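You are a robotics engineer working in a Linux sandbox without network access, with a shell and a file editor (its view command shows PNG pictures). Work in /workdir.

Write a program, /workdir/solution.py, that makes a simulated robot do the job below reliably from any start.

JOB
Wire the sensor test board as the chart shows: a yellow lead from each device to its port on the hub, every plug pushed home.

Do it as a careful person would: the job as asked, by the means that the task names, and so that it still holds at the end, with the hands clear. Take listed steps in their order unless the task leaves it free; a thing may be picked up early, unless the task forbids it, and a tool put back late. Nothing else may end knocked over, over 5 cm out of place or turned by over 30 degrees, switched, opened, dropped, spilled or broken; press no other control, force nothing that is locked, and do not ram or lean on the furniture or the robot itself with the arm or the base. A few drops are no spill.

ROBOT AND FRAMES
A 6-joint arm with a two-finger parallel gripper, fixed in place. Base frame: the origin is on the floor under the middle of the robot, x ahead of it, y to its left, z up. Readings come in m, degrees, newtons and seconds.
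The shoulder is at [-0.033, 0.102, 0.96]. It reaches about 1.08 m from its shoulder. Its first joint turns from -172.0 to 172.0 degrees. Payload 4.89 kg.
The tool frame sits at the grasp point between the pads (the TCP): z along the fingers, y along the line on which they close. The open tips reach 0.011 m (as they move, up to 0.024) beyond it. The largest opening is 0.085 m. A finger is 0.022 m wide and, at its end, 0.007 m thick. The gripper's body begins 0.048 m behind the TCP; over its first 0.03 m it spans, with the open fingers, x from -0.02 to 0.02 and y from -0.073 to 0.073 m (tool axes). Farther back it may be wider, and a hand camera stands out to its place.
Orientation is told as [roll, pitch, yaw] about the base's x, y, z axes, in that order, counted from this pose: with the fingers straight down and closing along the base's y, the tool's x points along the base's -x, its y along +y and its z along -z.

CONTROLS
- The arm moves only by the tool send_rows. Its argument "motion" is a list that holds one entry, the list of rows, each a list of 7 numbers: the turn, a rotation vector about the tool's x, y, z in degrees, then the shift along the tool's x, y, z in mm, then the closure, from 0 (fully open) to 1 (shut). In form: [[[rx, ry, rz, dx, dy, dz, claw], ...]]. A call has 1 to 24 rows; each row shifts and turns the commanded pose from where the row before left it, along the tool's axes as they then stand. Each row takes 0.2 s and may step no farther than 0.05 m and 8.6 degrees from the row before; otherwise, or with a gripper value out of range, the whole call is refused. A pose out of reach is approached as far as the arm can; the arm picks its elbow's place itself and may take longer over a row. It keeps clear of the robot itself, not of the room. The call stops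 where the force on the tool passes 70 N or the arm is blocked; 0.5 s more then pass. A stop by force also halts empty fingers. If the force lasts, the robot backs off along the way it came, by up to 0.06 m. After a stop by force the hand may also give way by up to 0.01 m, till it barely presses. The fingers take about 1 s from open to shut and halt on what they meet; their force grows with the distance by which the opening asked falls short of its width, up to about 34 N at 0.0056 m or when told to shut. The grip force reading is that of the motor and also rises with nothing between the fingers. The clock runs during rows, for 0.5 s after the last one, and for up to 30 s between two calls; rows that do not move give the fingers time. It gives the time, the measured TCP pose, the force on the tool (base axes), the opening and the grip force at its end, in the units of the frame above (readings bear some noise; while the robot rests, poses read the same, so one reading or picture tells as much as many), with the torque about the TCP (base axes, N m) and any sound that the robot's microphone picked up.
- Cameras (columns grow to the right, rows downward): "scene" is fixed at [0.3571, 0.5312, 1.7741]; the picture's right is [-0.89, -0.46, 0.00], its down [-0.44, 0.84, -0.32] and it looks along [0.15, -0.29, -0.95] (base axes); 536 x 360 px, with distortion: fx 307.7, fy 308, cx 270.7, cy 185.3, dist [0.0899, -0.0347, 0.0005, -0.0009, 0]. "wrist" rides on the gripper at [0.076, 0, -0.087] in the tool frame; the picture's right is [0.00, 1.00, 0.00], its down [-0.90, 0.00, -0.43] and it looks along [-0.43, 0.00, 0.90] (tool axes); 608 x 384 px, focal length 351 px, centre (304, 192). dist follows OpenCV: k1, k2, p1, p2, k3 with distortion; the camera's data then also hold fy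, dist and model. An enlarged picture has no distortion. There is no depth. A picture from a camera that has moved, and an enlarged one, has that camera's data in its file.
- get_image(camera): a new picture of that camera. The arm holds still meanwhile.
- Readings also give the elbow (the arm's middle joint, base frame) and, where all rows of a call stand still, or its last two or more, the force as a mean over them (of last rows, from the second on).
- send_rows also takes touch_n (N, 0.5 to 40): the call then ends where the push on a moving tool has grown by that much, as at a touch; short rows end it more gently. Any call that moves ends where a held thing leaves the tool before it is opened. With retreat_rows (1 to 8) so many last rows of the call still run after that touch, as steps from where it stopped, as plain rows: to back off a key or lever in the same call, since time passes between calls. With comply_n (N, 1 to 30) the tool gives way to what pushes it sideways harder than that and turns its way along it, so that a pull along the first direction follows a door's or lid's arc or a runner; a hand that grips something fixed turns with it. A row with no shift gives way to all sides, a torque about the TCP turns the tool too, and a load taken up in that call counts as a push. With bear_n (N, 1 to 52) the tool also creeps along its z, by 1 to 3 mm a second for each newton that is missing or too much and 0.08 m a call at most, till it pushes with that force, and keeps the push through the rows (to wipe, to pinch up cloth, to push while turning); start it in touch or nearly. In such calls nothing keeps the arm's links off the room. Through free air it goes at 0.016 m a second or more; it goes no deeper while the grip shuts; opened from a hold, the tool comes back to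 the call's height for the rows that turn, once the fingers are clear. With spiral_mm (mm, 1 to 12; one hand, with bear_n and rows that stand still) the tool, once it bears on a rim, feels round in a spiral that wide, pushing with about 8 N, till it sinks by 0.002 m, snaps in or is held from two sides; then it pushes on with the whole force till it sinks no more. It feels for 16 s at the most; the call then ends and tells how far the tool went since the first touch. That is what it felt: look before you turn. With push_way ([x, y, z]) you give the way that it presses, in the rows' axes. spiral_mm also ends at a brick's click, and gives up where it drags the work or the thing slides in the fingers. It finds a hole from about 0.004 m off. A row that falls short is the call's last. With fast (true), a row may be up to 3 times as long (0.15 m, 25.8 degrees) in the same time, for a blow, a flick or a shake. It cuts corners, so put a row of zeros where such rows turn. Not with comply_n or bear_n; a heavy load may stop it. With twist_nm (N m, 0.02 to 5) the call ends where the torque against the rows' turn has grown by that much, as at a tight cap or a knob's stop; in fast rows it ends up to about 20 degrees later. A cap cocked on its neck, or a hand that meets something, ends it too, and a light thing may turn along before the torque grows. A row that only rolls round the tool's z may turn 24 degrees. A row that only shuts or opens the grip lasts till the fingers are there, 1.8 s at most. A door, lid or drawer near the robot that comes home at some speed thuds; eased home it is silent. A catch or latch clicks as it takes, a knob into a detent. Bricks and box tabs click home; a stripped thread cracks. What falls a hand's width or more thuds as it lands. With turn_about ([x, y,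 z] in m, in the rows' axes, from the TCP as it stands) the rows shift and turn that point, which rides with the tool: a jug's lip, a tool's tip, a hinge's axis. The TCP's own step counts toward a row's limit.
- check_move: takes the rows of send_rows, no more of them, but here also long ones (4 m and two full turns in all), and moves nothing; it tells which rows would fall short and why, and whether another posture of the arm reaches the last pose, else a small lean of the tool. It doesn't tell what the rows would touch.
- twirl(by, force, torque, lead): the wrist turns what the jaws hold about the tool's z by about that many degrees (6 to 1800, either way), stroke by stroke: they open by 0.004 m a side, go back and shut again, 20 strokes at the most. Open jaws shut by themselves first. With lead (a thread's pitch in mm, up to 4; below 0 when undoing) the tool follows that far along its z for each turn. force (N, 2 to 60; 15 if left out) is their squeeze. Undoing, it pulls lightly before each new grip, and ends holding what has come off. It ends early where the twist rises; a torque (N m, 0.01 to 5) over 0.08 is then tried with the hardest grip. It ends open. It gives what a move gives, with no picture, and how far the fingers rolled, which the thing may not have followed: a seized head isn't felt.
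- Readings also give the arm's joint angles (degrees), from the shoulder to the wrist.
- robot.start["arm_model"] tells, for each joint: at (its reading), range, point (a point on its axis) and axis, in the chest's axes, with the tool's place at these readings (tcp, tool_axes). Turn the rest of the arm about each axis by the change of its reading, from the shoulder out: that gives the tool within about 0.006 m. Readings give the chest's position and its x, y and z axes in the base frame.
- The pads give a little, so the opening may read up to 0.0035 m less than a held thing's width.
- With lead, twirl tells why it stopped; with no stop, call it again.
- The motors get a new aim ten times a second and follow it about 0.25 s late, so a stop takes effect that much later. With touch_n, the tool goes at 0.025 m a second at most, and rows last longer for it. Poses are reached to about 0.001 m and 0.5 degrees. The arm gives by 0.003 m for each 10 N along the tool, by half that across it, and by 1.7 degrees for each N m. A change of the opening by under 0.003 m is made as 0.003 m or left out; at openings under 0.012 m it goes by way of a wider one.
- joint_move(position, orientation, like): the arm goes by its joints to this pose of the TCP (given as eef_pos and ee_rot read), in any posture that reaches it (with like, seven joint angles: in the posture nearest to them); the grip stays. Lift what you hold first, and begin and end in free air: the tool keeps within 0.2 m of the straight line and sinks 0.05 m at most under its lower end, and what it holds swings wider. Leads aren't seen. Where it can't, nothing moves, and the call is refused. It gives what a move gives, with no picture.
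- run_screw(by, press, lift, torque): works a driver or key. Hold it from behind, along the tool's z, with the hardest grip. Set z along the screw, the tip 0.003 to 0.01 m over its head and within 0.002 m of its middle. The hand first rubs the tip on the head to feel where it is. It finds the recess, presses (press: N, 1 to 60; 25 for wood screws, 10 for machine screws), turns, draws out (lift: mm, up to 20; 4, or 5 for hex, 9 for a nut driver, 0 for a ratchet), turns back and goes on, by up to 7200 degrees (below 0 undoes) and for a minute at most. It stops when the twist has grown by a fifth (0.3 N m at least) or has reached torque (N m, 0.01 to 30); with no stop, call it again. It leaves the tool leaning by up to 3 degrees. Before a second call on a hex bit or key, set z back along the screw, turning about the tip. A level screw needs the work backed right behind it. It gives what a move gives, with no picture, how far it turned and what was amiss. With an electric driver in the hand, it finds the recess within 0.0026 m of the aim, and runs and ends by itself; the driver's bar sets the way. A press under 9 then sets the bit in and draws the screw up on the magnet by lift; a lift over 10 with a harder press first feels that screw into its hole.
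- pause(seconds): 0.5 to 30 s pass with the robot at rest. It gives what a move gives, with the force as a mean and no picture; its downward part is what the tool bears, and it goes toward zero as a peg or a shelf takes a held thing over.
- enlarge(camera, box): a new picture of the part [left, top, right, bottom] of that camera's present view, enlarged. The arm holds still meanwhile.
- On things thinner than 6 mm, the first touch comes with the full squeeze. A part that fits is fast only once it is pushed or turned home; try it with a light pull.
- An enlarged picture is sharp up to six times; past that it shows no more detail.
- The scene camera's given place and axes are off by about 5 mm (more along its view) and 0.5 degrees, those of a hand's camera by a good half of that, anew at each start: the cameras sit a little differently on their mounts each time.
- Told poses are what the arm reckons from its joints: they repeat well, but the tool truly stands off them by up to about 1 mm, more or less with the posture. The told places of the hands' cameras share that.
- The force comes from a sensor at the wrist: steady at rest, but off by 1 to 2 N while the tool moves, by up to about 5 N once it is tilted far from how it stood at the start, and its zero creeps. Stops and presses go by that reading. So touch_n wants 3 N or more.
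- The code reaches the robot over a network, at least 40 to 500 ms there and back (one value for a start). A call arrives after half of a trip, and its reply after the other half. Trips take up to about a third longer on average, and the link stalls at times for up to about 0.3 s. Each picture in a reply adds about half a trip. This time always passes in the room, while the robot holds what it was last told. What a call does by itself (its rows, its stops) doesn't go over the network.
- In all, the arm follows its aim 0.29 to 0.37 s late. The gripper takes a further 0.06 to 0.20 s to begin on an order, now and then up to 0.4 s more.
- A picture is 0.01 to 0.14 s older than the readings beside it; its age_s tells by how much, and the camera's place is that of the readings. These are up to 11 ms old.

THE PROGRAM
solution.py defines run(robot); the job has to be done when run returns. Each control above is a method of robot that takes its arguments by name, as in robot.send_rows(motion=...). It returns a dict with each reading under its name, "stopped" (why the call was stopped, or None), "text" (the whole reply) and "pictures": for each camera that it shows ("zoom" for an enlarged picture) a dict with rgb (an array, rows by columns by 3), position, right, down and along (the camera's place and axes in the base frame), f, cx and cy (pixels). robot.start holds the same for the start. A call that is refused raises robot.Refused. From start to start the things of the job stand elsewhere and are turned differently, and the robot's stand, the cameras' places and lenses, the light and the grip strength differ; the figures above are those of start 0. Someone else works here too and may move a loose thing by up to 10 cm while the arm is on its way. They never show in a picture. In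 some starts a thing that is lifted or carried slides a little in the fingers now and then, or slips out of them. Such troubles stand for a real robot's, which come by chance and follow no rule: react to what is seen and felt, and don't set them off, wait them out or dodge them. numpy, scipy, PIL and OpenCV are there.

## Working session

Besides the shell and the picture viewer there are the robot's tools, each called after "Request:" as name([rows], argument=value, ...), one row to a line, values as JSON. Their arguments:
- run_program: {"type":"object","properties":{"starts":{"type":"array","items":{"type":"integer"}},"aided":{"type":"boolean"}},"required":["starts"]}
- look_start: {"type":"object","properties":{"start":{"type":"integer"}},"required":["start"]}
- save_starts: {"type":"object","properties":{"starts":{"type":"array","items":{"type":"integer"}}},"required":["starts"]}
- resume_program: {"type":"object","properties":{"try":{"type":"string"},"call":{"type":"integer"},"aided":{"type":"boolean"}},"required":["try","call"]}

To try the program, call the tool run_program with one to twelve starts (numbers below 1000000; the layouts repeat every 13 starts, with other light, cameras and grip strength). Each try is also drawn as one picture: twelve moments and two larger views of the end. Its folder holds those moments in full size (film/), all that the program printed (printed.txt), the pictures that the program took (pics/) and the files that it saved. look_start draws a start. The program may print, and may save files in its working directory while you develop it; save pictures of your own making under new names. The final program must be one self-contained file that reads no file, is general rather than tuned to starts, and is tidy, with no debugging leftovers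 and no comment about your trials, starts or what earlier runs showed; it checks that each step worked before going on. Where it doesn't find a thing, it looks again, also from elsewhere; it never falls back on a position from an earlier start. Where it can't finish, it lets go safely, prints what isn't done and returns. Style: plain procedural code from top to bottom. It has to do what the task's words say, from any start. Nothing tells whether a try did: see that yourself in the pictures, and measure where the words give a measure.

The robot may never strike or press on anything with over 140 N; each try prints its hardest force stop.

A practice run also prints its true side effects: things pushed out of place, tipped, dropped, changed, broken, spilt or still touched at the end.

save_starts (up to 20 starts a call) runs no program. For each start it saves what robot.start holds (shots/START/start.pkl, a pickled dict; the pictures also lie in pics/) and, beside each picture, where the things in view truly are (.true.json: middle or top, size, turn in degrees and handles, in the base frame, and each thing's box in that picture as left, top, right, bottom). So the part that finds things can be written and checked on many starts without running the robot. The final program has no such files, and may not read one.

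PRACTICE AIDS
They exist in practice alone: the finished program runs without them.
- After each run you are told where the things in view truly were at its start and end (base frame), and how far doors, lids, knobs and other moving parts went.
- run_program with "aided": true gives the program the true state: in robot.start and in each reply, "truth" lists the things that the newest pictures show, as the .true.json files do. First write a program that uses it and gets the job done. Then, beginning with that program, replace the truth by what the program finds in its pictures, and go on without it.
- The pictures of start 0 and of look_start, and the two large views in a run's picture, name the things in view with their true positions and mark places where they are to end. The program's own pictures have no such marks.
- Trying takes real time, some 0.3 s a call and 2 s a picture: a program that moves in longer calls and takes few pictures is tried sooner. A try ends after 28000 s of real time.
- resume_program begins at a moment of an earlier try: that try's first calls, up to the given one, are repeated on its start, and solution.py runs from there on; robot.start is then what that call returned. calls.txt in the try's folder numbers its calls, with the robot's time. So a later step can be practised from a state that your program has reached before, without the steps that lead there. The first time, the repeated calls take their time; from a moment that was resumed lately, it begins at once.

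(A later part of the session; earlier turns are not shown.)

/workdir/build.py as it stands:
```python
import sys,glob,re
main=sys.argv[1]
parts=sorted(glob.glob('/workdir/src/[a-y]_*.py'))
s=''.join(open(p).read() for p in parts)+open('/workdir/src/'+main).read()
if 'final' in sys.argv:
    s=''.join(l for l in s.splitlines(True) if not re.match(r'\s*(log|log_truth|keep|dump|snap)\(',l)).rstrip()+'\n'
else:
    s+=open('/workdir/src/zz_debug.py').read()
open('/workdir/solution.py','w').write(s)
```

```bash
cd /workdir && python3 build.py z_main.py final && python3 unused.py && cp solution.py final_047.py && wc solution.py && sed -n 1,330p solution.py
```

```text
unused top ['run']
shadows glide {'n'}
shadows read_chart {'n'}
shadows insertions {'n'}
shadows measure_hold {'n'}
S write only set() S read only set()
long lines []
 1490  9376 69084 solution.py
"""Wire the sensor test board: one yellow lead from each device to its port on the hub."""
from contextlib import suppress
from itertools import combinations, product
from types import SimpleNamespace

import cv2
import numpy as np
from scipy import ndimage
from scipy.optimize import least_squares, linear_sum_assignment
from scipy.spatial.transform import Rotation

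UP = np.array([0.0, 0.0, 1.0])

# The board, in its own frame: x to the back, y to the left, origin amid the hub at socket level.
PORTS = {n + 1: (0.022 if n < 4 else -0.022, 0.066 - 0.044 * (n % 4)) for n in range(8)}
DEVICES = {"NEST A": (0.09, 0.135), "NEST B": (0.09, 0.045), "BELT": (0.09, -0.045),
           "READY": (0.09, -0.135), "AIR": (-0.09, 0.11), "GATE": (-0.09, 0.0),
           "CLAMP": (-0.09, -0.11)}
SOCKETS = {**PORTS, **DEVICES}
SOCKET_HEIGHT, SEAT = 0.0382, -0.0012
PLATE_HEIGHT = 0.004

# The chart: its size, its lean, the hub drawing on it and the colours that stand for the devices.
CHART_SIZE = (0.42, 0.30)
CHART_LEAN = np.radians(30)
DRAWING_AT = (0.139, 0.138)
DRAWING_SIZE = (0.129, 0.078)
COLOURS = {"NEST A": (0.25, 0.48, 0.92), "NEST B": (1.05, 0.58, 0.2), "BELT": (0.98, 0.25, 0.28),
           "READY": (0.27, 0.76, 0.4), "AIR": (0.66, 0.68, 0.72), "GATE": (1.08, 1.08, 1.08),
           "CLAMP": (0.56, 0.31, 0.76), None: (0.28, 0.28, 0.3)}

# A plug, along its axis from the face that meets the socket, and how far its cord lets it go from the other one.
PIN, BAND, BODY, TAIL = 0.009, (0.0025, 0.0071), 0.0273, 0.039
RADIUS = 0.0071
STROKE = 0.003
EDGES = (0.0022, 0.0082, 0.028)
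DIPS = np.radians([-50, -25, 0, 25, 50, 70, 89])
REACH = 0.305

# The hand.
LENS = np.array([0.0765, 0.0, -0.0868])
LENS_AXES = np.array([[0, 1, 0], [-0.9028, 0, -0.4301], [-0.4301, 0, 0.9028]]).T
FINGER_TIP, FINGER_HALF = 0.0235, 0.011
PICTURE = (608, 384)
JAWS = 0.026
HOVER = 0.085
TRIES = 10

S = SimpleNamespace()


class Trouble(Exception):
    """A step did not work."""


# ---------------------------------------------------------------- geometry

def unit(v):
    v = np.asarray(v, float)
    return v / np.maximum(np.linalg.norm(v, axis=-1, keepdims=True), 1e-12)


def spin(angle):
    c, s = np.cos(angle), np.sin(angle)
    return np.array([[c, -s, 0], [s, c, 0], [0, 0, 1]])


def attitude(yaw, pitch, roll=0.0):
    """Tool axes as columns; a positive pitch lifts the camera's side of the hand."""
    return Rotation.from_euler("xyz", [roll, pitch, yaw], degrees=True).as_matrix() * [-1, 1, -1]


def on_board(x, y, z=0.0):
    return S.origin + spin(S.yaw) @ [x, y, z]


def to_board(points):
    return (np.asarray(points) - S.origin) @ spin(S.yaw)


def socket_at(name):
    return on_board(*SOCKETS[name])


# ---------------------------------------------------------------- moving

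def note(reply):
    """Take over the readings of a reply, and keep what was heard."""
    S.reply = reply
    S.at = np.array(reply["eef_pos"], float)
    roll, pitch, yaw = reply["ee_rot"]
    S.axes = attitude(yaw, pitch, roll)
    S.heard += str(reply.get("heard") or "")
    S.popped |= "pop" in str(reply.get("heard"))
    S.halt = reply["stopped"] or ("out of reach" if "out of reach" in reply["text"] else "")
    if S.halt:
        S.aim = (S.at, S.axes)


def glide(poses, step=0.035, turn=8.0, **options):
    """Go through the poses on straight lines; tells whether the end was reached."""
    rows = []
    at, axes = S.aim
    for goal, goal_axes in poses:
        twist = Rotation.from_matrix(axes.T @ goal_axes).as_rotvec()
        n = int(np.ceil(max(np.linalg.norm(goal - at) / step, np.degrees(np.linalg.norm(twist)) / turn, 1e-6)))
        for k in range(n):
            now = axes @ Rotation.from_rotvec(twist * k / n).as_matrix()
            rows.append([float(v) for v in (*np.degrees(twist / n), *((goal - at) @ now * 1000 / n), S.claw)])
        at, axes = goal, goal_axes
    calls = -(-len(rows) // 24)
    for part in np.array_split(np.array(rows), calls):
        note(S.robot.send_rows(motion=[part.tolist()], **options))
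        if S.halt:
            return False
    S.aim = (at, axes)
    return True


def set_grip(width):
    """Open or shut the fingers to a width."""
    S.claw = float(np.clip(1 - width / 0.085, 0, 1))
    note(S.robot.send_rows(motion=[[[0, 0, 0, 0, 0, 0, S.claw]]]))


def holding():
    return S.claw == 1 and 0.009 < S.reply["grip_width"] < 0.0175


# ---------------------------------------------------------------- keeping clear

def dot(a, b):
    return np.sum(a * b, axis=-1)


def arm_at(at, axes):
    """For tool poses: balls along the wrist and forearm, the wrist's roll, and whether the arm gets there."""
    base = S.chest + [0.06, 0, 0]
    z = axes[..., 2]
    wrist = at - 0.242 * z - base
    radius = np.maximum(np.hypot(wrist[..., 0], wrist[..., 1]), 0.135)
    swing = np.arctan2(wrist[..., 1], wrist[..., 0]) - np.arcsin(0.134 / radius)
    ahead = np.stack([np.cos(swing), np.sin(swing), 0 * swing], -1)
    left = np.cross(UP, ahead)
    link = unit(np.cross(z, left))
    knuckle = wrist - 0.1 * link
    reach = np.hypot(dot(knuckle, ahead), knuckle[..., 2])
    bend = np.arccos(np.clip((reach ** 2 - 0.425 ** 2 - 0.392 ** 2) / (2 * 0.425 * 0.392), -1, 1))
    lean = np.arctan2(dot(knuckle, ahead), knuckle[..., 2])
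    lean = lean - np.arctan2(0.392 * np.sin(bend), 0.425 + 0.392 * np.cos(bend))
    elbow = 0.425 * (np.sin(lean)[..., None] * ahead + np.cos(lean)[..., None] * UP)
    end = knuckle - 0.127 * left
    roll = np.degrees(np.arctan2(dot(np.cross(axes[..., 0], link), z), -dot(link, axes[..., 0])))
    fits = (reach < 0.806) & (reach > 0.22) & (radius > 0.24) & (np.abs(dot(z, left)) < 0.95) & (np.abs(roll) < 168)
    balls = [wrist - 0.015 * z, (wrist + knuckle) / 2, knuckle - 0.015 * link, (knuckle + end) / 2, end - 0.015 * left]
    balls += [end + (elbow - end) * t for t in (0.15, 0.3, 0.45, 0.6)]
    return np.stack(balls, -2) + base, roll, fits


def hand_balls(width):
    """The hand as balls (x, y, z, radius) in the tool frame; the finger tips come first."""
    half = width / 2
    balls = [(x, side * (half + y), FINGER_TIP - 0.002, 0.002)
             for x in (-0.009, 0, 0.009) for y in (0.002, 0.005) for side in (-1, 1)]
    balls += [(x, side * (half + y), z, r) for side in (-1, 1) for x in (-0.006, 0.006)
              for y, z, r in ((0.005, 0.011, 0.006), (0.007, 0.0, 0.008), (0.008, -0.012, 0.009))]
    balls += [(0, side * y, z, r) for side in (-1, 1)
              for y, z, r in ((half + 0.012, -0.025, 0.016), (0.038, -0.042, 0.02),
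                              (0.052, -0.06, 0.021), (0.02, -0.06, 0.024))]
    balls += [(0, 0, z, 0.045) for z in (-0.1, -0.135, -0.17, -0.205)]
    balls += [(-0.046, y, z, 0.016) for y in (-0.01, 0.01) for z in (-0.085, -0.11)]
    return np.array(balls + [(0.079, 0, -0.094, 0.024), (0.052, 0, -0.105, 0.012)])


def box_distance(points, centre, half):
    over = np.abs(points - centre) - half
    return np.linalg.norm(np.maximum(over, 0), axis=-1) + np.minimum(over.max(-1), 0)


def rod_distance(points, one, other):
    along = np.clip(dot(points - one, other - one) / dot(other - one, other - one), 0, 1)
    return np.linalg.norm(points - one - along[..., None] * (other - one), axis=-1)


def room_at(points, plugs=()):
    """Distance of points from the table, the board, the chart and the plugs."""
    if S.origin is None:
        return points[..., 2] - S.table - 0.1
    local = to_board(points)
    low = -SOCKET_HEIGHT
    gaps = [local[..., 2] - low, box_distance(local, (0, 0, low), (0.14, 0.19, PLATE_HEIGHT)),
            box_distance(local, (0, 0, low), (0.046, 0.097, -low)),
            box_distance(local, (0.135, 0, low), (0.003, 0.172, 0.052))]
    gaps += [box_distance(local, (x, y - 0.009, low), (0.016, 0.025, -low)) for x, y in DEVICES.values()]
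    gaps += [rod_distance(points, socket_at(name), socket_at(name) + (TAIL + 0.005) * UP) - RADIUS for name in S.seated]
    gaps += [rod_distance(points, p.face - RADIUS * p.way, p.face - (BODY - 0.003) * p.way) - RADIUS for p in plugs]
    if S.chart:
        corner, yaw = S.chart
        up, right = chart_axes(yaw)
        frame = np.array([up, right, np.cross(up, right)]).T
        half = np.array([CHART_SIZE[1], CHART_SIZE[0], 0.2]) / 2
        gaps.append(box_distance((points - corner) @ frame, half, half) - 0.015)
    return np.min(gaps, axis=0)


def body_points(at, axes, width):
    """Middles and radii of all balls of the hand and the arm, and whether the arm gets there."""
    hand = hand_balls(width)
    arm, _, fits = arm_at(at, axes)
    points = np.concatenate([at[..., None, :] + hand[:, :3] @ np.swapaxes(axes, -1, -2), arm], -2)
    return points, np.concatenate([hand[:, 3], np.full(arm.shape[-2], 0.058)]), fits


def strain(at, axes, width, plugs=(), slack=0.0):
    """How tight tool poses are: small in the open, infinite where something would be hit or out of reach."""
    points, radii, fits = body_points(at, axes, width)
    gaps = room_at(points, plugs) - radii
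    cost = np.exp(-np.maximum(gaps[..., 24:].min(-1), 0) / 0.012)
    return np.where(fits & (gaps[..., :12].min(-1) > -slack) & (gaps[..., 12:].min(-1) > 0), cost, np.inf)


def angles_of(axes, at):
    """Yaw, pitch and roll of a pose, the yaw counted the way that the wrist can go."""
    roll, pitch, yaw = Rotation.from_matrix(axes * [-1, 1, -1]).as_euler("xyz", degrees=True)
    wrist = at - 0.242 * axes[:, 2] - S.chest
    middle = np.degrees(np.arctan2(wrist[1], wrist[0])) - 12 - arm_at(at, axes)[1]
    return np.array([middle + (yaw - middle + 180) % 360 - 180, pitch, roll])


def route(goal, headroom):
    """Poses from here to a goal: up, across with all parts at headroom over the table, and down."""
    (at, axes), (goal_at, goal_axes) = S.aim, goal
    first, last = angles_of(axes, at), angles_of(goal_axes, goal_at)
    count = int(max(np.abs(last - first).max() / 7.0, np.linalg.norm(goal_at - at) / 0.04)) + 2
    share = np.linspace(0, 1, count)[:, None]
    turns = np.array([attitude(*angles) for angles in first + share * (last - first)])
    places = at + share * (goal_at - at)
    width = 0.085 * (1 - S.claw)
    for _ in range(12):
        points, radii, _ = body_points(places, turns, width)
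        lack = np.maximum(S.table + headroom - (points[..., 2] - radii).min(-1), 0)
        tight = (room_at(points) - radii).min(-1) < 0.012
        lack = np.maximum(lack, 0.03 * ndimage.maximum_filter1d(tight, 3))
        far = np.linalg.norm(points[:, -7] - S.chest - [0.06, 0, 0], axis=1) > 0.8
        if lack.max() < 1e-4 and not far.any():
            break
        places = places + lack[:, None] * UP - 0.015 * far[:, None] * unit((points[:, -7] - S.chest) * [1, 1, 0])
    return [(at + min(places[0, 2] - at[2], 0.06) * UP, axes), *zip(places, turns), goal]


def travel(at, axes, headroom=0.15):
    """Go to a pose through free air."""
    for _ in range(3):
        arrived = glide(route((at, axes), headroom), step=0.03 if S.held else 0.045)
        if S.held and not holding():
            raise Trouble("the plug slipped out of the fingers")
        if arrived:
            return
        if "out of reach" in S.halt:
            glide([(S.at + 0.04 * unit((S.chest - S.at) * [1, 1, 0]), S.axes)])
        elif "left the tool" not in S.halt:
            break
    raise Trouble("the arm was stopped on its way")


def vantage(target, yaw, pitch, distance, row=130, shifts=(0.0,)):
    """Free poses to look from, as near to the asked ones as the arm and the room allow."""
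    changes = sorted(product((0, 20, -20, 40, -40, 65, -65, 90, -90, 135, -135), (0, 12, -12, 25), (1, 0.85, 1.2)),
                     key=lambda c: abs(c[0]) + 2.5 * abs(c[1]) + 150 * abs(c[2] - 1))
    for turn, tilt, scale in changes:
        at, axes = viewpoint(target, yaw + turn, pitch + tilt, distance * scale, row)
        places = at + np.array(shifts)[:, None] * axes[:, 1]
        if strain(places, np.array([axes] * len(places)), 0.085 * (1 - S.claw)).max() < 0.1:
            return [(place, axes) for place in places]
    raise Trouble("there is no free place to look from")


# ---------------------------------------------------------------- pictures

def mounted(view, mount):
    """Place and axes of the camera of a picture, with the mount's error taken out."""
    return view.told_at + view.told_axes @ mount[:3], view.told_axes @ Rotation.from_rotvec(mount[3:]).as_matrix()


def make_view(picture):
    axes = np.array([picture["right"], picture["down"], picture["along"]], float).T
    view = SimpleNamespace(rgb=np.asarray(picture["rgb"], np.float32), f=float(picture["f"]),
                           centre=np.array([picture["cx"], picture["cy"]], float),
                           told_at=np.array(picture["position"], float),
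                           told_axes=Rotation.from_matrix(axes).as_matrix())
    view.at, view.axes = mounted(view, S.mount)
    view.tool_axes = view.told_axes @ LENS_AXES.T
    view.tool_at = view.told_at - view.tool_axes @ LENS
    view.yellow = yellow_of(view.rgb)
    view.black = black_of(view.rgb, view.yellow)
    return view


def look(target=None, span=None):
    """A picture from the hand; with a target, enlarged to show about span metres around it."""
    box = [0, 0, *PICTURE]
    if target is not None:
        at, axes = lens_pose(S.at, S.axes)
        q = (target - at) @ axes
        size = np.array(PICTURE) * np.clip(S.focal * span / q[2] / PICTURE[0], 1 / 6, 1)
        corner = np.clip(S.focal * q[:2] / q[2] + (PICTURE - size) / 2, 0, PICTURE - size)
        box = [int(round(v)) for v in (*corner, *(corner + size))]
    view = make_view(S.robot.enlarge(camera="wrist", box=box)["pictures"]["zoom"])
    S.aim = (view.tool_at, view.tool_axes)
    return view


def lens_pose(at, axes):
    own = axes @ LENS_AXES
    return at + axes @ LENS + own @ S.mount[:3], own


def viewpoint(target, yaw, pitch, distance, row=130):
    """The tool pose from which the target shows in the middle column at the given row."""
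    axes = attitude(yaw, pitch)
    sight = lens_pose(np.zeros(3), axes)[1] @ unit([0, row - PICTURE[1] / 2, S.focal])
    return target - distance * sight - axes @ LENS, axes


def project(view, points):
    q = (points - view.at) @ view.axes
    return view.centre + view.f * q[..., :2] / np.maximum(q[..., 2:], 1e-3)


def sight_line(view, pixels):
```

```bash
cd /workdir && sed -n 330,760p solution.py
```

```text
def sight_line(view, pixels):
    q = (np.asarray(pixels, float) - view.centre) / view.f
    return unit(np.concatenate([q, np.ones_like(q[..., :1])], -1) @ view.axes.T)


def sample(image, pixels, outside=np.nan):
    """Values of a picture at pixel positions of any shape."""
    flat = np.asarray(pixels, np.float32).reshape(-1, 2) - 0.5
    grid = np.resize(flat, (-(-len(flat) // 1024), 1024, 2))
    values = cv2.remap(image, grid, None, cv2.INTER_LINEAR, borderMode=cv2.BORDER_CONSTANT,
                       borderValue=(outside,) * 4)
    return values.reshape(-1, *image.shape[2:])[:len(flat)].reshape(*np.shape(pixels)[:-1], *image.shape[2:])


def plane_grid(centre, along, across, half, step):
    """Points of a plane: rows go along, columns go across."""
    a, b = (np.arange(-round(h / step), round(h / step) + 1) * step for h in half)
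    return centre + a[:, None, None] * along + b[None, :, None] * across


def flatten(view, image, grid):
    values = sample(image, project(view, grid))
    missing = np.isnan(values)
    return np.where(missing, 0 if missing.all() else np.nanmean(values), values).astype(np.float32)


def best_match(image, pattern):
    """Likeness and place (row, column) of the pattern's middle in the image."""
    rows, cols = np.indices(image.shape)
    never_flat = (image + 4.0 * ((rows + cols) % 2)).astype(np.float32)
    scores = cv2.matchTemplate(never_flat, pattern.astype(np.float32), cv2.TM_CCOEFF_NORMED)
    row, col = np.unravel_index(scores.argmax(), scores.shape)
    return float(scores[row, col]), (row + pattern.shape[0] // 2, col + pattern.shape[1] // 2)


# ---------------------------------------------------------------- the board and the chart

def ring_pattern(distance, soft):
    return np.clip((0.0083 - distance) / soft + 0.5, 0, 1) * np.clip((distance - 0.0032) / soft + 0.5, 0, 1)


def hub_pattern(step):
    """The hub's top: a light ring and a digit for each port."""
    grid = plane_grid(np.zeros(3), np.eye(3)[0], np.eye(3)[1], (0.039, 0.087), step)
    pattern = np.zeros(grid.shape[:2])
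    for port in PORTS.values():
        pattern += ring_pattern(np.linalg.norm(grid[..., :2] - port, axis=-1), step)
        pattern += 0.6 * np.all(np.abs(grid[..., :2] - port - [-0.008, 0.017]) < [0.009, 0.005], axis=-1)
    return pattern


def match_hub(view, near, half, step, heights, yaws):
    """The best place, height and turn of the hub in a picture, with its likeness."""
    grey = cv2.GaussianBlur(view.rgb.mean(2), (0, 0), 0.7)
    pattern = cv2.GaussianBlur(hub_pattern(step), (0, 0), 0.6)
    best = (0.0, near, 0.0)
    for height in heights:
        centre = view.at + (near - view.at) * (height - view.at[2]) / (near[2] - view.at[2])
        for yaw in yaws:
            grid = plane_grid(centre, spin(yaw)[:, 0], spin(yaw)[:, 1], half, step)
            score, place = best_match(flatten(view, grey, grid), pattern)
            if score > best[0]:
                best = (score, grid[place], yaw)
    return best


def find_rings(view):
    """Pixels of the hub's ports in a picture."""
    grey = view.rgb.mean(2)
    step = 0.0002
    patch = plane_grid(np.zeros(3), np.eye(3)[0], np.eye(3)[1], (0.011, 0.011), step)
    pattern = ring_pattern(np.linalg.norm(patch, axis=-1), 0.0008)
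    found = {}
    for port in PORTS:
        grid = plane_grid(socket_at(port), np.eye(3)[0], np.eye(3)[1], (0.021, 0.021), step)
        score, place = best_match(flatten(view, grey, grid), pattern)
        if score > 0.7:
            found[port] = project(view, grid[place])
    return found


def fit_board(sightings):
    """Fit the board's pose and the camera's mount to the ports as seen from several sides."""
    def misses(x):
        out = [x[4:7] / 0.003, x[7:10] / 0.006, x[10:] / 0.0004]
        for k, (view, found) in enumerate(sightings):
            at, axes = mounted(view, x[4:10])
            points = np.array([(*PORTS[p], 0) for p in found]) @ spin(x[3]).T + x[:3]
            q = (points - at - x[10 + 3 * k:13 + 3 * k]) @ axes
            seen = (np.array(list(found.values())) - view.centre) / view.f
            out.append((q[:, :2] - seen * q[:, 2:]).ravel() / 0.00015)
        return np.concatenate(out)

    first = np.concatenate([S.origin, [S.yaw], S.mount, np.zeros(3 * len(sightings))])
    x = least_squares(misses, first, loss="soft_l1", f_scale=2.0, x_scale=0.001).x
    S.origin, S.yaw, S.mount = x[:3], x[3], x[4:10]
    S.table = S.origin[2] - SOCKET_HEIGHT


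def spot_board(near):
    """Look down on a place; if the hub shows there, take its pose from that picture."""
    travel(*vantage(near, np.degrees(np.arctan2(near[1], near[0])) / 2, 5, 0.6)[0])
    view = look()
    score, place, yaw = match_hub(view, near, (0.36, 0.5), 0.004, near[2] + np.arange(-0.06, 0.07, 0.03),
                                  np.radians(np.arange(-180, 180, 5)))
    if score < 0.55:
        return None
    close = look(place, 0.36)
    score, S.origin, S.yaw = match_hub(close, place, (0.075, 0.125), 0.0015,
                                       place[2] + np.arange(-0.09, 0.1, 0.015),
                                       yaw + np.radians(np.arange(-6, 7, 2)))
    found = find_rings(close)
    return (close, found) if len(found) >= 6 else None


def survey_board():
    """Find the board, then measure it and the camera's mount from several sides."""
    scene = S.robot.start["pictures"]["scene"]
    level = S.chest[2] - 0.18
    at, along = np.array(scene["position"]), np.array(scene["along"])
    aimed = at + along * (level - at[2]) / along[2]
    places = [aimed] + [[0.6 * np.cos(a), 0.6 * np.sin(a), level] for a in np.radians([20, -20, 55, -55])]
    for place in places:
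        sighting = spot_board(np.array(place))
        if sighting:
            break
    else:
        raise Trouble("the board was not found")
    sightings = [sighting]
    fit_board(sightings)
    for yaw, pitch in ((0, 22), (80, 5), (70, -25), (0, -20), (-70, -25), (-80, 5)):
        travel(*vantage(S.origin, np.degrees(S.yaw) + yaw, pitch, 0.33)[0])
        view = look(S.origin, 0.3)
        found = find_rings(view)
        if len(found) >= 5:
            sightings.append((view, found))
            fit_board(sightings)
    if len(sightings) < 4:
        raise Trouble("the hub could not be measured")
    rings = [socket_at(port) + 0.006 * spin(angle)[0] for port in PORTS for angle in range(6)]
    white = np.nanmedian([sample(view.rgb, project(view, np.array(rings))) for view, _ in sightings], axis=(0, 1))
    S.balance = white.mean() / white


def chart_axes(yaw):
    """The chart's upward and rightward directions."""
    return spin(yaw) @ [np.sin(CHART_LEAN), 0, np.cos(CHART_LEAN)], spin(yaw) @ [0, -1, 0]


def match_drawing(view, near, half, step, yaws):
    """The best place and turn of the chart's hub drawing in a picture, with its likeness."""
    grey = cv2.GaussianBlur(view.rgb.mean(2), (0, 0), 0.7)
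    grid = plane_grid(np.zeros(3), np.eye(3)[0], np.eye(3)[1], np.array(DRAWING_SIZE[::-1]) / 2 + 0.015, step)
    pattern = 1.0 * np.any(np.abs(grid[..., :2]) > np.array(DRAWING_SIZE[::-1]) / 2, axis=-1)
    for port in PORTS:
        pattern += 0.55 * (np.linalg.norm(grid[..., :2] - disc_at(port), axis=-1) < 0.0138)
    best = (0.0, near, 0.0)
    for depth in np.arange(-4, 5) * step * 8:
        for yaw in yaws:
            grid = plane_grid(near + depth * unit(near - view.at), *chart_axes(yaw), half, step)
            score, place = best_match(flatten(view, grey, grid), pattern)
            if score > best[0]:
                best = (score, grid[place], yaw)
    return best


def disc_at(port):
    return np.array(PORTS[port]) * [0.0187 / 0.022, -0.03 / 0.044]


def read_chart():
    """Find the chart and read each device's port from the colours in its hub drawing."""
    height = S.table + 0.003 + DRAWING_AT[1] * np.cos(CHART_LEAN)
    for side, pitch in ((0.03, -25), (0.2, -30), (-0.15, -30), (0.03, -15)):
        near = on_board(0.31, side, height - S.origin[2])
        travel(*vantage(near, np.degrees(S.yaw), pitch, 0.5, 150)[0])
        score, place, yaw = match_drawing(look(), near, (0.2, 0.32), 0.003, S.yaw + np.radians(np.arange(-30, 31, 6)))
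        if score < 0.6:
            continue
        view = look(place, 0.25)
        score, place, yaw = match_drawing(view, place, (0.07, 0.095), 0.001, yaw + np.radians(np.arange(-8, 9, 2)))
        up, right = chart_axes(yaw)

        def colour(spots):
            return np.nanmedian(sample(view.rgb, project(view, place + np.array(spots) @ [up, right])), axis=0)

        paper = colour([(a, b) for a in (-0.048, 0.048) for b in np.linspace(-0.06, 0.06, 9)])
        beside_digit = [(a, b) for a in (-0.003, 0, 0.003) for b in (-0.0102, -0.009, 0.009, 0.0102)]
        seen = np.array([colour(disc_at(port) + beside_digit) / paper for port in PORTS])
        cost = np.linalg.norm(seen[:, None] - np.array(list(COLOURS.values())), axis=2)
        ports, names = linear_sum_assignment(np.nan_to_num(cost, nan=9.0))
        if score > 0.7 and cost[ports, names].max() < 0.4:
            place = view.at + (place - view.at) * (height - view.at[2]) / (place[2] - view.at[2])
            S.chart = (place - DRAWING_AT[0] * right - DRAWING_AT[1] * up, yaw)
            return {list(COLOURS)[n]: list(PORTS)[p] for p, n in zip(ports, names) if list(COLOURS)[n]}
    raise Trouble("the chart could not be read")


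# ---------------------------------------------------------------- finding plugs

def yellow_of(rgb):
    """How yellow each pixel is, from 0 to 1."""
    red, green, blue = np.moveaxis(cv2.GaussianBlur(rgb, (0, 0), 0.7) * S.balance, -1, 0)
    strength = (np.minimum(red, 1.15 * green) - blue) / (np.maximum(red, green) + 20)
    hue = (green + 3) / (red + 3)
    return (np.clip((strength - 0.12) / 0.2, 0, 1) * np.clip((hue - 0.68) / 0.07, 0, 1)
            * np.clip((1.25 - hue) / 0.1, 0, 1)).astype(np.float32)


def black_of(rgb, yellow):
    """How black each pixel is against the yellow near it, from 0 to 1."""
    light = cv2.GaussianBlur(rgb, (0, 0), 0.5).max(2)
    nearby = cv2.GaussianBlur(light * yellow, (0, 0), 10) / (cv2.GaussianBlur(yellow, (0, 0), 10) + 1e-3)
    return np.clip((0.62 - light / (nearby + 1)) / 0.16, 0, 1).astype(np.float32)


def draw_plug(eye, rays, face, way, soft):
    """What rays from an eye meet of a plug: shares of its yellow, of its black band and of the air beside it."""
    def edge(distance):
        return 1 / (1 + np.exp(np.clip(-2.5 * distance / soft, -30, 30)))

    def chord(radius):
        half = np.sqrt(np.maximum(radius ** 2 - miss ** 2, 0)) * slant / across
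        return depth + half, depth - np.abs(half), depth + np.abs(half)

    def solid(radius, start, stop):
        _, near, far = chord(radius)
        return edge(radius - miss) * edge((far - start) * across) * edge((stop - near) * across)

    off = eye - face
    slant = way @ rays.T
    across = np.sqrt(np.maximum(1 - slant ** 2, 1e-3))
    height = dot(off, way)[..., None]
    reach = (height * slant - off @ rays.T) / across ** 2
    miss = np.sqrt(np.maximum(dot(off, off)[..., None] - height ** 2 - (reach * across) ** 2, 1e-12))
    depth = -height - reach * slant
    entry = chord(RADIUS)[0]
    body = solid(RADIUS, 0, BODY)
    sleeve = solid(np.interp(depth, [BODY, TAIL], [0.0051, 0.0032]), BODY - 0.002, TAIL)
    band = edge(RADIUS - miss) * edge((entry - BAND[0]) * across) * edge((BAND[1] - entry) * across)
    pin = solid(0.0025, -PIN, 0) * (slant < 0)
    beside = solid(RADIUS + 0.005, 0.003, BODY - 0.003) * (1 - solid(RADIUS + 0.002, -0.01, TAIL + 0.01))
    return np.maximum(body - band, sleeve) * (1 - pin), band, beside


def patch_of(view, middle, step):
    """Rays round a point's image and the yellow and black that they see; None if the picture does not show it."""
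    sight = unit(middle - view.at)
    side = unit(np.cross(sight, view.axes[:, 1]))
    grid = plane_grid(middle, side, np.cross(sight, side), (0.027, 0.027), step).reshape(-1, 3)
    grid = grid[np.linalg.norm(grid - middle, axis=1) < 0.027]
    seen = sample(view.yellow, project(view, grid))
    known = np.isfinite(seen)
    if known.mean() < 0.85 or sight @ view.axes[:, 2] < 0:
        return None
    return view.at, unit(grid[known] - view.at), seen[known], sample(view.black, project(view, grid[known]), 0)


def likeness(patches, face, way, soft):
    """How well plugs agree with the patches: about 1 for a true one."""
    scores = []
    for eye, rays, seen, black in patches:
        yellow, band, beside = (part ** 3 for part in draw_plug(eye, rays, face, way, soft))
        shares = [(part @ colour + 0.3) / (part.sum(-1) + 1)
                  for part, colour in ((yellow, seen), (band, seen), (band, 1 - black), (beside, seen))]
        scores.append(2 * shares[0] - 1 - 0.3 * shares[1] - 0.3 * shares[2] - 0.25 * shares[3])
    return np.mean(scores, axis=0)


def direction(heading, dip):
    return np.stack([np.cos(dip) * np.cos(heading), np.cos(dip) * np.sin(heading), -np.sin(dip) + 0 * heading], -1)


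def fit_plug(views, face, way):
    """Refine a plug's pose; with one view only it is taken to lie flat at the given height."""
    patches = [p for p in (patch_of(view, face - 0.017 * way, 0.0007) for view in views) if p]
    if not patches:
        return None
    flat = len(patches) == 1
    side = unit(np.cross(UP, way) + 1e-9)
    moves = np.array([way, side] if flat else [way, side, np.cross(way, side)])

    def pose(x):
        new_way = unit(way + x[len(moves):] @ moves[1:] / 0.015)
        return face + x[:len(moves)] @ moves + 0.017 * (new_way - way), new_way

    def misses(x, soft):
        gaps = [draw_plug(eye, rays, *pose(x), soft)[0] - seen for eye, rays, seen, _ in patches]
        return np.concatenate(gaps + [x * 50])

    x = np.zeros(2 * len(moves) - 1)
    for soft in (0.0015, 0.0006):
        x = least_squares(lambda mm: misses(mm / 1000, soft), x * 1000 + 0.01, max_nfev=15, xtol=1e-3).x / 1000
    face, way = pose(x)
    if abs(way[2]) < 0.09 and abs((face - 0.017 * way)[2] - S.table - RADIUS) < 0.0015:
        way = unit(way * [1, 1, 0])
        face = np.array([*face[:2], S.table + RADIUS])
    return SimpleNamespace(face=face, way=way, middle=face - 0.017 * way, views=len(patches),
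                           score=float(likeness(patches, face, way, 0.0006)))


def thick_spots(view):
    """Rays to the places of a picture where the yellow is thicker than a cord."""
    scale = view.f * max(-view.axes[2, 2], 0.5) / max(view.at[2] - S.table - 0.02, 0.08)
    thick = cv2.GaussianBlur(view.yellow, (0, 0), 0.004 * scale)
    peaks = (thick > 0.6) & (thick == cv2.dilate(thick, np.ones((int(0.012 * scale) | 1,) * 2, np.uint8)))
    labels, count = ndimage.label(peaks)
    pixels = np.reshape(ndimage.center_of_mass(peaks, labels, range(1, count + 1)), (-1, 2))
    return sight_line(view, pixels[:, ::-1] + 0.5)


def distinct(plugs):
    """The plugs without their doubles, best first."""
    plugs = sorted(plugs, key=lambda p: -p.score)
    return [p for k, p in enumerate(plugs) if all(np.linalg.norm(p.middle - q.middle) > 0.011 for q in plugs[:k])]


def best_plug(views, middle, ways, asides):
    """The plug that fits best about a point, out of the given ways and shifts to the side; None if none does."""
    patches = [p for p in (patch_of(view, middle, 0.0016) for view in views) if p]
    if len(patches) < min(len(views), 2):
        return None
    faces = np.concatenate([middle + ahead * ways + aside * np.cross(UP, ways)
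                            for ahead in (0.016, 0.019, 0.022) for aside in asides])
    ways = np.resize(ways, faces.shape)
    scores = likeness(patches, faces, ways, 0.0012)
    plug = fit_plug(views, faces[scores.argmax()], ways[scores.argmax()]) if scores.max() > 0.25 else None
    return plug if plug and plug.score > 0.55 else None


def find_plugs(views):
    """The plugs that the views show, best first. One view finds only those that lie flat."""
    spots = [thick_spots(view) for view in views]
    headings = [np.linspace(0, 2 * np.pi, int(24 * np.cos(dip)) + 1, endpoint=False) for dip in DIPS]
    any_way = np.concatenate([direction(heading, dip) for heading, dip in zip(headings, DIPS)])
    plugs = []
    for (one, rays), (other, other_rays) in combinations(zip(views, spots), 2):
        for a, b in product(rays, other_rays):
            (s, t), *_ = np.linalg.lstsq(np.array([a, -b]).T, other.at - one.at, rcond=None)
            p, q = one.at + s * a, other.at + t * b
            if np.linalg.norm(p - q) < 0.006 and -0.005 < p[2] - S.table < 0.16 and all(
                    np.linalg.norm(plug.middle - p) > 0.006 for plug in plugs):
                plugs += filter(None, [best_plug(views, (p + q) / 2, any_way, [0])])
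    flat = direction(np.radians(np.arange(0, 360, 15)), 0)
    for ray in spots[0]:
        place = views[0].at + ray * (S.table + RADIUS - views[0].at[2]) / ray[2]
        place += np.all(np.abs(to_board(place)[:2]) < (0.14, 0.19)) * PLATE_HEIGHT * ray / ray[2]
        # Plugs that touch make one spot between them, so the places round it are tried too.
        for shift in [0 * UP, *0.008 * flat[::4]]:
            if all(np.linalg.norm(plug.middle - place) > 0.008 or plug.score < 0.88 for plug in plugs):
                plugs += filter(None, [best_plug(views, place + shift, flat, [-0.002, 0.002])])
    return distinct(plugs)


# ---------------------------------------------------------------- looking for plugs

def heading_yaw(way):
    """The hand's yaw that puts the camera on the given side."""
    return np.degrees(np.arctan2(-way[1], -way[0]))


def loose(plugs):
    """Those of the plugs that do not stand in a socket."""
    return [p for p in plugs
            if all(np.linalg.norm(p.middle - socket_at(name) - 0.017 * UP) > 0.013 for name in S.seated)]


def inspect(place, yaw, span, distance=0.27):
    """The loose plugs round a place, from two views."""
    poses = vantage(place, yaw + (0, 35, -35)[S.attempt % 3], 18, distance, 125, (-0.22 * distance, 0.22 * distance))
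    views = []
    for pose in sorted(poses, key=lambda pose: np.linalg.norm(pose[0] - S.at)):
        travel(*pose, headroom=0.14)
        views.append(look(place, span))
    plugs = loose(find_plugs(views))
    return plugs


def scan_side(side):
    """Pictures of the table on one side of the board, and the plugs that lie flat there."""
    travel(*vantage(on_board(0.05, side * 0.26, -SOCKET_HEIGHT), side * 80, 15, 0.42, 125)[0])
    views = [look(on_board(x, side * 0.26, -SOCKET_HEIGHT), 0.44) for x in (-0.05, 0.17)]
    for view in views:
        view.gap = cv2.distanceTransform(np.uint8(view.yellow < 0.5), cv2.DIST_L2, 3)
    plugs = distinct([p for view in views for p in find_plugs([view]) if side * to_board(p.face)[1] > 0.135])
    return views, plugs


def take_stock(side):
    """Note where the leads lie on one side of the board; gives their plugs."""
    S.sides[side], plugs = scan_side(side)
    S.resting += plugs
    return plugs


def alike(one, other, within):
    return np.linalg.norm(one.middle - other.middle) < within and one.way @ other.way > 0.9


def rested(plug):
    """Whether the plug still lies as it did before the present lead was moved."""
    return any(alike(plug, p, 0.008) for p in S.resting)


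def in_open(plug):
    return np.abs(to_board(plug.middle)[:2]).max() > 0.135


def tethered(plug, port, views):
    """Whether the smoothest line of yellow from the plug's tail runs onto the board, with cord left for the port."""
    turns = np.radians(np.arange(-30, 31, 6))
    ends, headings, costs = np.array([plug.face - TAIL * plug.way]), np.arctan2(-plug.way[1:2], -plug.way[0]), [0.0]
    for length in np.arange(0.004, 0.24, 0.004):
        headings = np.add.outer(headings, turns).ravel()
        ends = np.repeat(ends, len(turns), axis=0) + 0.004 * direction(headings, 0)
        yellow = np.max([sample(view.yellow, project(view, ends), 0) for view in views], axis=0)
        costs = np.add.outer(costs, turns ** 2).ravel() + 1 - yellow
        order = costs.argsort()
        cells = np.round(np.column_stack([ends[order] / 0.001, headings[order] / 0.1]))
        best = order[np.sort(np.unique(cells, axis=0, return_index=True)[1])][:150]
        ends, headings, costs = ends[best], headings[best], costs[best]
        if costs[0] > 8 or np.all(np.abs(to_board(ends[0])[:2]) < (0.14, 0.16)):
            return costs[0] <= 8 and REACH / 2 < length + np.linalg.norm((ends[0] - socket_at(port))[:2]) < REACH
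    return False


def tangle(plug, plugs):
    """How near a plug lies to those of the plugs whose cords head across one another."""
    back = np.arange(0.04, 0.135, 0.005)[:, None]
    crossed = [p for p in plugs if any(rod_distance(p.face - back * p.way, q.face, q.face - 0.17 * q.way).min() < 0.008
                                       for q in plugs if q is not p)]
```

```bash
cd /workdir && sed -n 760,1130p solution.py
```

```text
                                       for q in plugs if q is not p)]
    return sum(np.exp(-np.linalg.norm(plug.middle - p.middle) / 0.04) for p in crossed)


def clutter(points):
    """How close points on the table are to the leads that were last seen there, from 0 to 1."""
    gaps = [sample(view.gap, project(view, points), 1e3) * np.linalg.norm(points - view.at, axis=-1) / view.f
            for views in S.sides.values() for view in views]
    return np.exp(-np.min(gaps, axis=0) / 0.015)


# ---------------------------------------------------------------- planning

def in_hand(slant):
    """Face and way, in the tool frame, of a plug that is gripped at a slant to the fingers."""
    s, c = np.sin(np.radians(slant)), np.cos(np.radians(slant))
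    way, inward = np.array([s, 0, c]), np.sign(slant) * np.array([c, 0, -s])
    corners = np.array([[-FINGER_HALF, 0, FINGER_TIP], [FINGER_HALF, 0, FINGER_TIP]])
    return ((corners @ inward).min() + 0.0058) * inward + ((corners @ way).max() + 0.0035) * way, way


def upright():
    """Face and way, in the tool frame, of a plug that is gripped from behind."""
    return np.array([0, 0, FINGER_TIP + 0.0095]), np.array([0.0, 0.0, 1.0])


def poses_for(face, way, hold, rolls):
    """Tool poses, rolled about a plug's axis, that have the plug in the given hold."""
    level = unit(np.cross(way, UP)) if abs(way[2]) < 0.9999 else np.array([0.0, 1.0, 0.0])
    rolls = np.radians(np.asarray(rolls))[:, None]
    closing = np.cos(rolls) * level + np.sin(rolls) * np.cross(way, level)
    outside = np.stack([np.broadcast_to(way, closing.shape), closing, np.cross(way, closing)], -1)
    axes = outside @ np.array([hold[1], [0, 1, 0], np.cross(hold[1], [0, 1, 0])])
    return face - axes @ hold[0], axes


def grips(plug, slant, others):
    """Tool poses that grip a plug at a slant, with their costs."""
    rolls = np.array([0, 5, -5, 10, -10, 15, -15, 25, -25, 45, -45, 70, -70, 90])
    at, axes = poses_for(plug.face, plug.way, in_hand(slant), np.concatenate([rolls, rolls + 180]))
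    points, radii, _ = body_points(at, axes, JAWS)
    lift = np.clip(0.0006 - (room_at(points[:, :12]) - radii[:12]).min(-1), 0, 0.003)
    at = at + lift[:, None] * UP
    cost = strain(at, axes, JAWS, others, 0.001) + 0.5 * strain(at + 0.06 * UP, axes, JAWS)
    return at, axes, cost + 2 * axes[:, 2, 1] ** 2 + 250 * lift


def cord_side(hold, axes):
    """The level direction in which the cord leaves the hand while its plug points down."""
    return unit(axes[..., 0] * [1, 1, 0]) * (1 if hold[1][0] < -0.4 else -1)


def insertions(hold, name, toward):
    """Tool poses that have a held plug home in a socket, with their costs. The cord should leave toward a place."""
    at, axes = poses_for(socket_at(name) + SEAT * UP, -UP, hold, range(0, 360, 10))
    cost = strain(at, axes, 0.022, slack=0.001) + 0.5 * strain(at + 0.1 * UP, axes, 0.022)
    away = cord_side(hold, axes)
    eyes = at + axes @ (LENS + 0.02 * LENS_AXES[:, 2])
    cost += sum(0.5 * np.exp(-np.linalg.norm(eyes - socket_at(n) - 0.06 * UP, axis=1) / 0.03) for n in S.seated)
    cost += 0.6 * (np.arccos(np.clip(away @ unit((toward - socket_at(name)) * [1, 1, 0]), -1, 1)) / (np.pi / 2)) ** 2
    return at, axes, cost


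def plan_grip(plug, others, name=None, toward=None):
    """The cheapest grip of a plug, for a socket or else just to move it: its cost and the tool pose."""
    best = (np.inf, None)
    for slant in (25, 30, 35, 40, 45, -35, -45) if name else (45, 60, 75, 90, 105, -60, -75, -90):
        at, axes, cost = grips(plug, slant, others)
        if name and np.isfinite(cost.min()):
            cost += insertions(in_hand(slant), name, toward)[2].min() + abs(slant) / 25 + 0.5 * (slant < 0)
        elif not name:
            cost += axes[:, 2, 2] + 1
        if cost.min() < best[0]:
            best = (cost.min(), (at[cost.argmin()], axes[cost.argmin()]))
    return best


def lying(face, way):
    """A plug as it would lie flat there."""
    on_plate = np.all(np.abs(to_board(face)[:2]) < (0.15, 0.2))
    face = np.array([*face[:2], S.table + RADIUS + on_plate * PLATE_HEIGHT])
    return SimpleNamespace(face=face, way=way, middle=face - 0.017 * way, views=0)


def crowding(plug):
    """How much is in the way of a plug that is to lie there."""
    line = plug.face + np.linspace(0.02, -0.07, 7)[:, None] * plug.way
    return clutter(line).mean() + np.exp(-(room_at(line + 0.03 * UP).min() - 0.01) / 0.008)


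def awkwardness(plug):
    """How hard a plug that is left there will be to grip at a slant, though it may settle a little differently."""
    settled = [lying(plug.face - back * plug.way, spin(turn) @ plug.way)
               for back, turn in ((0, 0), (0.02, 0), (0, 0.35), (0, -0.35))]
    return np.mean([min(5, *(grips(p, slant, [])[2].min() + slant / 25 for slant in (35, 45))) for p in settled])


def landing(port, side):
    """Where to set down a lead's free plug while its other plug goes into the port."""
    def cost(plug):
        x, y, _ = to_board(plug.face)
        return (2 * crowding(plug) + awkwardness(plug) + 40 * x ** 2 + 5 * (side * y < 0)
                + sum(2 * np.exp(-np.linalg.norm(plug.face - tried) / 0.05) for tried in S.landings))

    places = [lying(socket_at(port) + 0.25 * way, way) for way in direction(np.radians(np.arange(0, 360, 8)), 0)]
    spot = min((p for p in places if abs(to_board(p.face)[0] - 0.005) < 0.095), key=cost).face
    S.landings.append(spot)
    return spot


def slide_in(plug, others):
    """For a plug with others close by: a grip from above, and a start from which the fingers push those aside."""
    at, axes, cost = grips(plug, 90, [])
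    for ahead in (0.045, 0.06, -0.05, -0.07):
        start = ahead * unit(plug.way * [1, 1, 0])
        total = cost + strain(at + start, axes, JAWS, others, 0.001) + strain(at + start / 2, axes, JAWS, slack=0.001)
        if np.isfinite(total.min()):
            return (at[total.argmin()], axes[total.argmin()]), start
    return None, None


# ---------------------------------------------------------------- gripping and plugging in

def take(plug, pose, start=0 * UP):
    """Grip a plug with the tool in the given pose, coming down at an offset from there, and lift it a little."""
    at, axes = pose
    face, way = (plug.face - at) @ axes, plug.way @ axes
    back = unit(UP - 0.6 * axes[:, 2])
    travel(at + start + 0.035 * back, axes, headroom=0.14)
    for gap in (0.012, 0.0):
        close = fit_plug([look(plug.middle, 0.09)], plug.face, plug.way)
        if close is None or close.score < 0.45 or np.linalg.norm(close.middle - plug.middle) > 0.006:
            S.shunned.append(plug.middle)
            raise Trouble("the plug is no longer where it was seen")
        if close.score > 0.6:
            at, plug = at + close.middle - plug.middle, close
        glide([(at + start + (gap + 0.003) * back, axes), (at + start + gap * back, axes)], step=0.008)
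    if start.any():
        glide([(at, axes)], step=0.004, touch_n=8)
    set_grip(0)
    S.stray = plug.middle
    if holding():
        S.held = (face * [1, 0, 1], way)
        S.resting = [p for p in S.resting if not alike(p, plug, 0.008)]
        if in_open(plug):
            glide([(at + 0.03 * UP, axes)], step=0.012)
        elif not glide([(at + 0.13 * UP, axes)], step=0.004, touch_n=5) and holding():
            glide([(at + 0.004 * UP, axes)], step=0.004, touch_n=8)
            release()
            S.shunned.append(plug.middle)
            raise Trouble("another cord is caught with the plug")
    if not holding():
        raise Trouble("the plug was missed")


def held_upright():
    return abs(S.held[1][0]) < 0.3


def measure_hold(pushed):
    """Find how the held plug sits between the fingers, from the edges of its band and body."""
    face, way = S.held
    view = look(S.at + S.axes @ (face - 0.01 * way), 0.1)
    slant = np.arctan2(way[0], way[2])
    # Seen from behind, a slide looks like a shift to the side, and the shift is the likelier one.
    spread = (0.0008, 0.002, 0.14 if pushed else 0.05) if held_upright() else (0.004, 0.0012, 0.14)
    changes = np.array(list(product(*(np.linspace(-3, 3, n) for n in (81, 13, 25)))))
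    slide, side, turn = (changes * spread).T[..., None]
    ways = np.hstack([np.sin(slant + turn), 0 * turn, np.cos(slant + turn)])
    faces = face + 0.015 * (ways - way) + slide * way + side * np.cross([0, 1, 0], way)
    fronts = np.cross([0, 1, 0], ways) * np.sign(np.cross([0, 1, 0], way) @ (LENS - face))
    arc = np.radians(np.linspace(-50, 50, 7))[:, None]
    rim = 0.007 * (np.cos(arc) * fronts[:, None] + np.sin(arc) * [0, 1, 0])
    pixels_per_mm = view.f / 130
    red = cv2.GaussianBlur(np.log(view.rgb[..., 0] + 8), (0, 0), 0.35 * pixels_per_mm)
    rise = np.gradient(red, axis=0) * pixels_per_mm * (-1 if (way @ LENS_AXES)[1] > 0 else 1)
    edges = [view.tool_at + ((faces - s * ways)[:, None] + rim) @ view.tool_axes.T for s in EDGES]
    steps = [sample(rise, project(view, edge), 0).mean(-1) for edge in edges]
    band = np.minimum(-steps[0], 1) + np.minimum(steps[1], 1)
    score = band + np.minimum(np.abs(steps[2]), 0.5) - 0.03 * dot(changes, changes)
    k = score.argmax()
    if min(-steps[0][k], steps[1][k]) > 0.18:
        S.held = (faces[k], ways[k])


def see_socket(name):
    """The socket's place as the camera shows it now, or as surveyed if its hole does not stand out."""
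    view = look(socket_at(name) + 0.01 * UP, 0.1)
    step = 0.0002
    grid = plane_grid(socket_at(name), np.eye(3)[0], np.eye(3)[1], (0.0075, 0.0075), step)
    patch = plane_grid(np.zeros(3), np.eye(3)[0], np.eye(3)[1], (0.0055, 0.0055), step)
    hole = np.clip((np.linalg.norm(patch, axis=-1) - 0.0031) / 0.0005 + 0.5, 0, 1)
    score, place = best_match(flatten(view, view.rgb.mean(2), grid), hole)
    return grid[place] if score > 0.8 and np.linalg.norm(grid[place] - socket_at(name)) < 0.0013 else socket_at(name)


def pose_over(place, hold, axes):
    """The tool pose, turned like the given axes, that has a plug upright with its face at the place."""
    places, turns = poses_for(place, -UP, hold, range(0, 360, 2))
    k = dot(turns[:, :, 1], axes[:, 1]).argmax()
    return places[k], turns[k]


def sweep(at, axes, attempt):
    """Circle the pin just over its socket, to shed the cords under the plug and push away those near the hole."""
    middle = at + (PIN + 0.002) * UP
    angles = 2.4 * attempt + (-1) ** attempt * np.radians(np.arange(0, 451, 30))
    for radius in (0.012, 0.009, 0.006):
        circle = middle + radius * direction(angles, 0)
        if np.isfinite(strain(circle, np.array([axes] * len(circle)), 0.016)).all():
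            glide([(circle[0] + 0.007 * UP, axes)], step=0.008)
            glide([(circle[0] - 0.005 * UP, axes)], step=0.0015, touch_n=4)
            rise = (S.at[2] + 0.002 - middle[2]) * UP
            glide([(place + rise, axes) for place in (circle[0], *circle, middle)], step=0.007)
            return


def feel_length(height):
    """The pin stood beside the hole with the tool this far above its aim: that tells how far the plug sticks out."""
    excess = height - PIN + SEAT
    if held_upright() and 0.002 < abs(excess) < 0.012:
        S.held = (S.held[0] + excess * S.held[1], S.held[1])


def probe(at, axes, clear):
    """Go over to a pose at a clear height above it and sink to a touch; gives the height that is left."""
    clear = np.clip(clear, 0.015, 0.025)
    glide([(np.array([*S.at[:2], at[2] + clear + 0.001]), axes), (at + clear * UP, axes)], step=0.006)
    glide([(at - 0.008 * UP, axes)], step=0.002, touch_n=10)
    return S.at[2] - at[2]


def find_hole(at, axes):
    """Lower the pin where it should enter, then round that place, until it sinks in; gives how far off, or None."""
    frame = np.array([unit(np.cross(UP, axes[:, 1])), unit(axes[:, 1] * [1, 1, 0])])
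    shifts = 0.0028 * np.array([(0, 0), (1, 0), (-1, 0), (0, 1), (0, -1), (2, 0), (-2, 0)]) @ frame
    heights = []
    for shift in shifts:
        heights.append(probe(at + shift, axes, heights[-1] + 0.004 if heights else 0))
        if heights[-1] < 0.0075:
            return np.linalg.norm(shift)
    level = sorted(heights)[2]
    feel_length(level)
    if min(heights) > level - 0.0024:
        return None
    shift = shifts[np.argmin(heights)]
    probe(at + shift, axes, level + 0.004)
    return np.linalg.norm(shift)


def press(depth, force, stroke):
    """Push down on a plug; tells whether it snapped in after a full stroke, which a cord under it would cut short."""
    S.heard, start = "", S.at[2]
    glide([(S.at - depth * UP, S.axes)], step=0.002, touch_n=force)
    return "snap" in S.heard and start - S.at[2] > stroke


def push_home(name, at, axes, attempt):
    """Push the held plug into the socket below it; tells whether it is home."""
    S.heard, stroke = "", STROKE if attempt < 6 else -STROKE
    shift = find_hole(at, axes)
    if shift is not None:
        home = "snap" in S.heard or press(0.015, 22, stroke)
        if "snap" in S.heard:
            return home
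    height = S.at[2] - at[2]
    if not (attempt % 3 == 2 or shift is not None and shift < 0.003 and height < 0.0047):
        return False
    if pin_caught():
        return press_shoulder(name, stroke)
    if shift is not None:
        feel_length(height + 0.001)
    return False


def pin_caught():
    """Whether the held plug's pin is in a hole: it then resists a small move to either side."""
    at, axes = S.at + 0.0005 * UP, S.axes
    pushes = []
    for side in (1, -1):
        glide([(at + side * 0.003 * axes[:, 1], axes)] * 3)
        pushes.append(S.reply["contact_force"] @ axes[:, 1])
    glide([(at, axes)])
    return pushes[1] - pushes[0] > 10.5


def release():
    """Ease off and open the fingers a little."""
    glide([(S.at + 0.0005 * UP, S.axes)])
    set_grip(JAWS)
    S.held = None


def duck(side):
    """Slip out from under a cord: dip the side of the hand on which it lies, and back away from there."""
    tilted = Rotation.from_rotvec(0.5 * np.cross(UP, side)).as_matrix() @ S.axes
    poses = [(S.at - 0.02 * UP, S.axes), (S.at - 0.05 * side - 0.01 * UP, tilted), (S.at - 0.1 * side, tilted)]
    if all(np.isfinite(strain(*pose, JAWS)) for pose in poses):
        glide(poses, step=0.004, turn=2.0, touch_n=4.5)


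def withdraw():
    """Draw the open fingers back from a plug and up, without pulling on a cord that lies over the hand."""
    back, rest = -S.axes[:, 2], np.array(S.reply["ft_torque"])
    path = [S.at + 0.02 * back + 0.01 * UP, S.at + 0.05 * back + 0.07 * UP]
    for _ in range(4):
        top = np.array([*path[-1][:2], max(path[-1][2], S.table + 0.2)])
        if glide([(place, S.axes) for place in (*path, top)], step=0.004, touch_n=5) or "reach" in S.halt:
            return
        duck(unit(np.cross(S.reply["ft_torque"] - rest, UP) + 1e-6 * S.axes[:, 0] * [1, 1, 0]))
        path = [S.at]


def grip_from_behind(name, rise=0.0):
    """Bring the open fingers upright over a plug that stands in this socket, and shut them."""
    at, axes = pose_over(socket_at(name) + (SEAT + rise) * UP, upright(), S.axes)
    glide([(at + 0.003 * UP, axes), (at, axes)], step=0.01, turn=5.0)
    set_grip(0)


def press_shoulder(name, stroke):
    """Let a half-inserted plug find its own line, and push on its shoulder; if it is not home then, grip it again."""
    release()
    grip_from_behind(name, 0.027)
    home = press(0.02, 28, stroke)
    if not home:
        release()
        grip_from_behind(name, 0.003)
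        if not holding():
            raise Trouble("the plug fell out of its socket")
        S.held = upright()
    return home


def plug_in(name, toward):
    """Push the held plug home and open the fingers; each further try has the hand turned another way."""
    tried = []
    for attempt in range(9):
        places, turns, cost = insertions(S.held, name, toward)
        cost += sum(np.clip(turns[:, :, 1] @ closing - 0.7, 0, 1) * 4 for closing in tried)
        if not np.isfinite(cost.min()):
            raise Trouble("the plug cannot be brought to its socket as it is held")
        at, axes = places[cost.argmin()], turns[cost.argmin()]
        travel(at + HOVER * UP, axes, headroom=0.12)
        measure_hold(attempt > 0)
        at, axes = pose_over(socket_at(name) + SEAT * UP, S.held, axes)
        glide([(at + 0.028 * UP, axes), (at + 0.025 * UP, axes)], step=0.016)
        if S.halt or not holding():
            raise Trouble("the plug did not get to its socket")
        at, axes = pose_over(see_socket(name) + SEAT * UP, S.held, axes)
        if attempt:
            sweep(at, axes, attempt)
        if push_home(name, at, axes, attempt):
            S.seated.append(name)
            release()
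            return
        tried.append(axes[:, 1])
        glide([(S.at + 0.02 * UP, S.axes)], step=0.005)
    raise Trouble("the plug did not go home")


def pull_out(name):
    """With the fingers open round a seated plug or just above it: grip it from behind and pull it out."""
    grip_from_behind(name)
    if not holding() or S.reply["grip_width"] > 0.0155:
        raise Trouble("the seated plug was not gripped cleanly")
    S.heard, others_popped = "", S.popped
    glide([(S.at + 0.018 * UP, S.axes)], step=0.003, touch_n=35)
    if "pop" not in S.heard and S.halt:
        raise Trouble("the plug did not come out")
    S.seated.remove(name)
```

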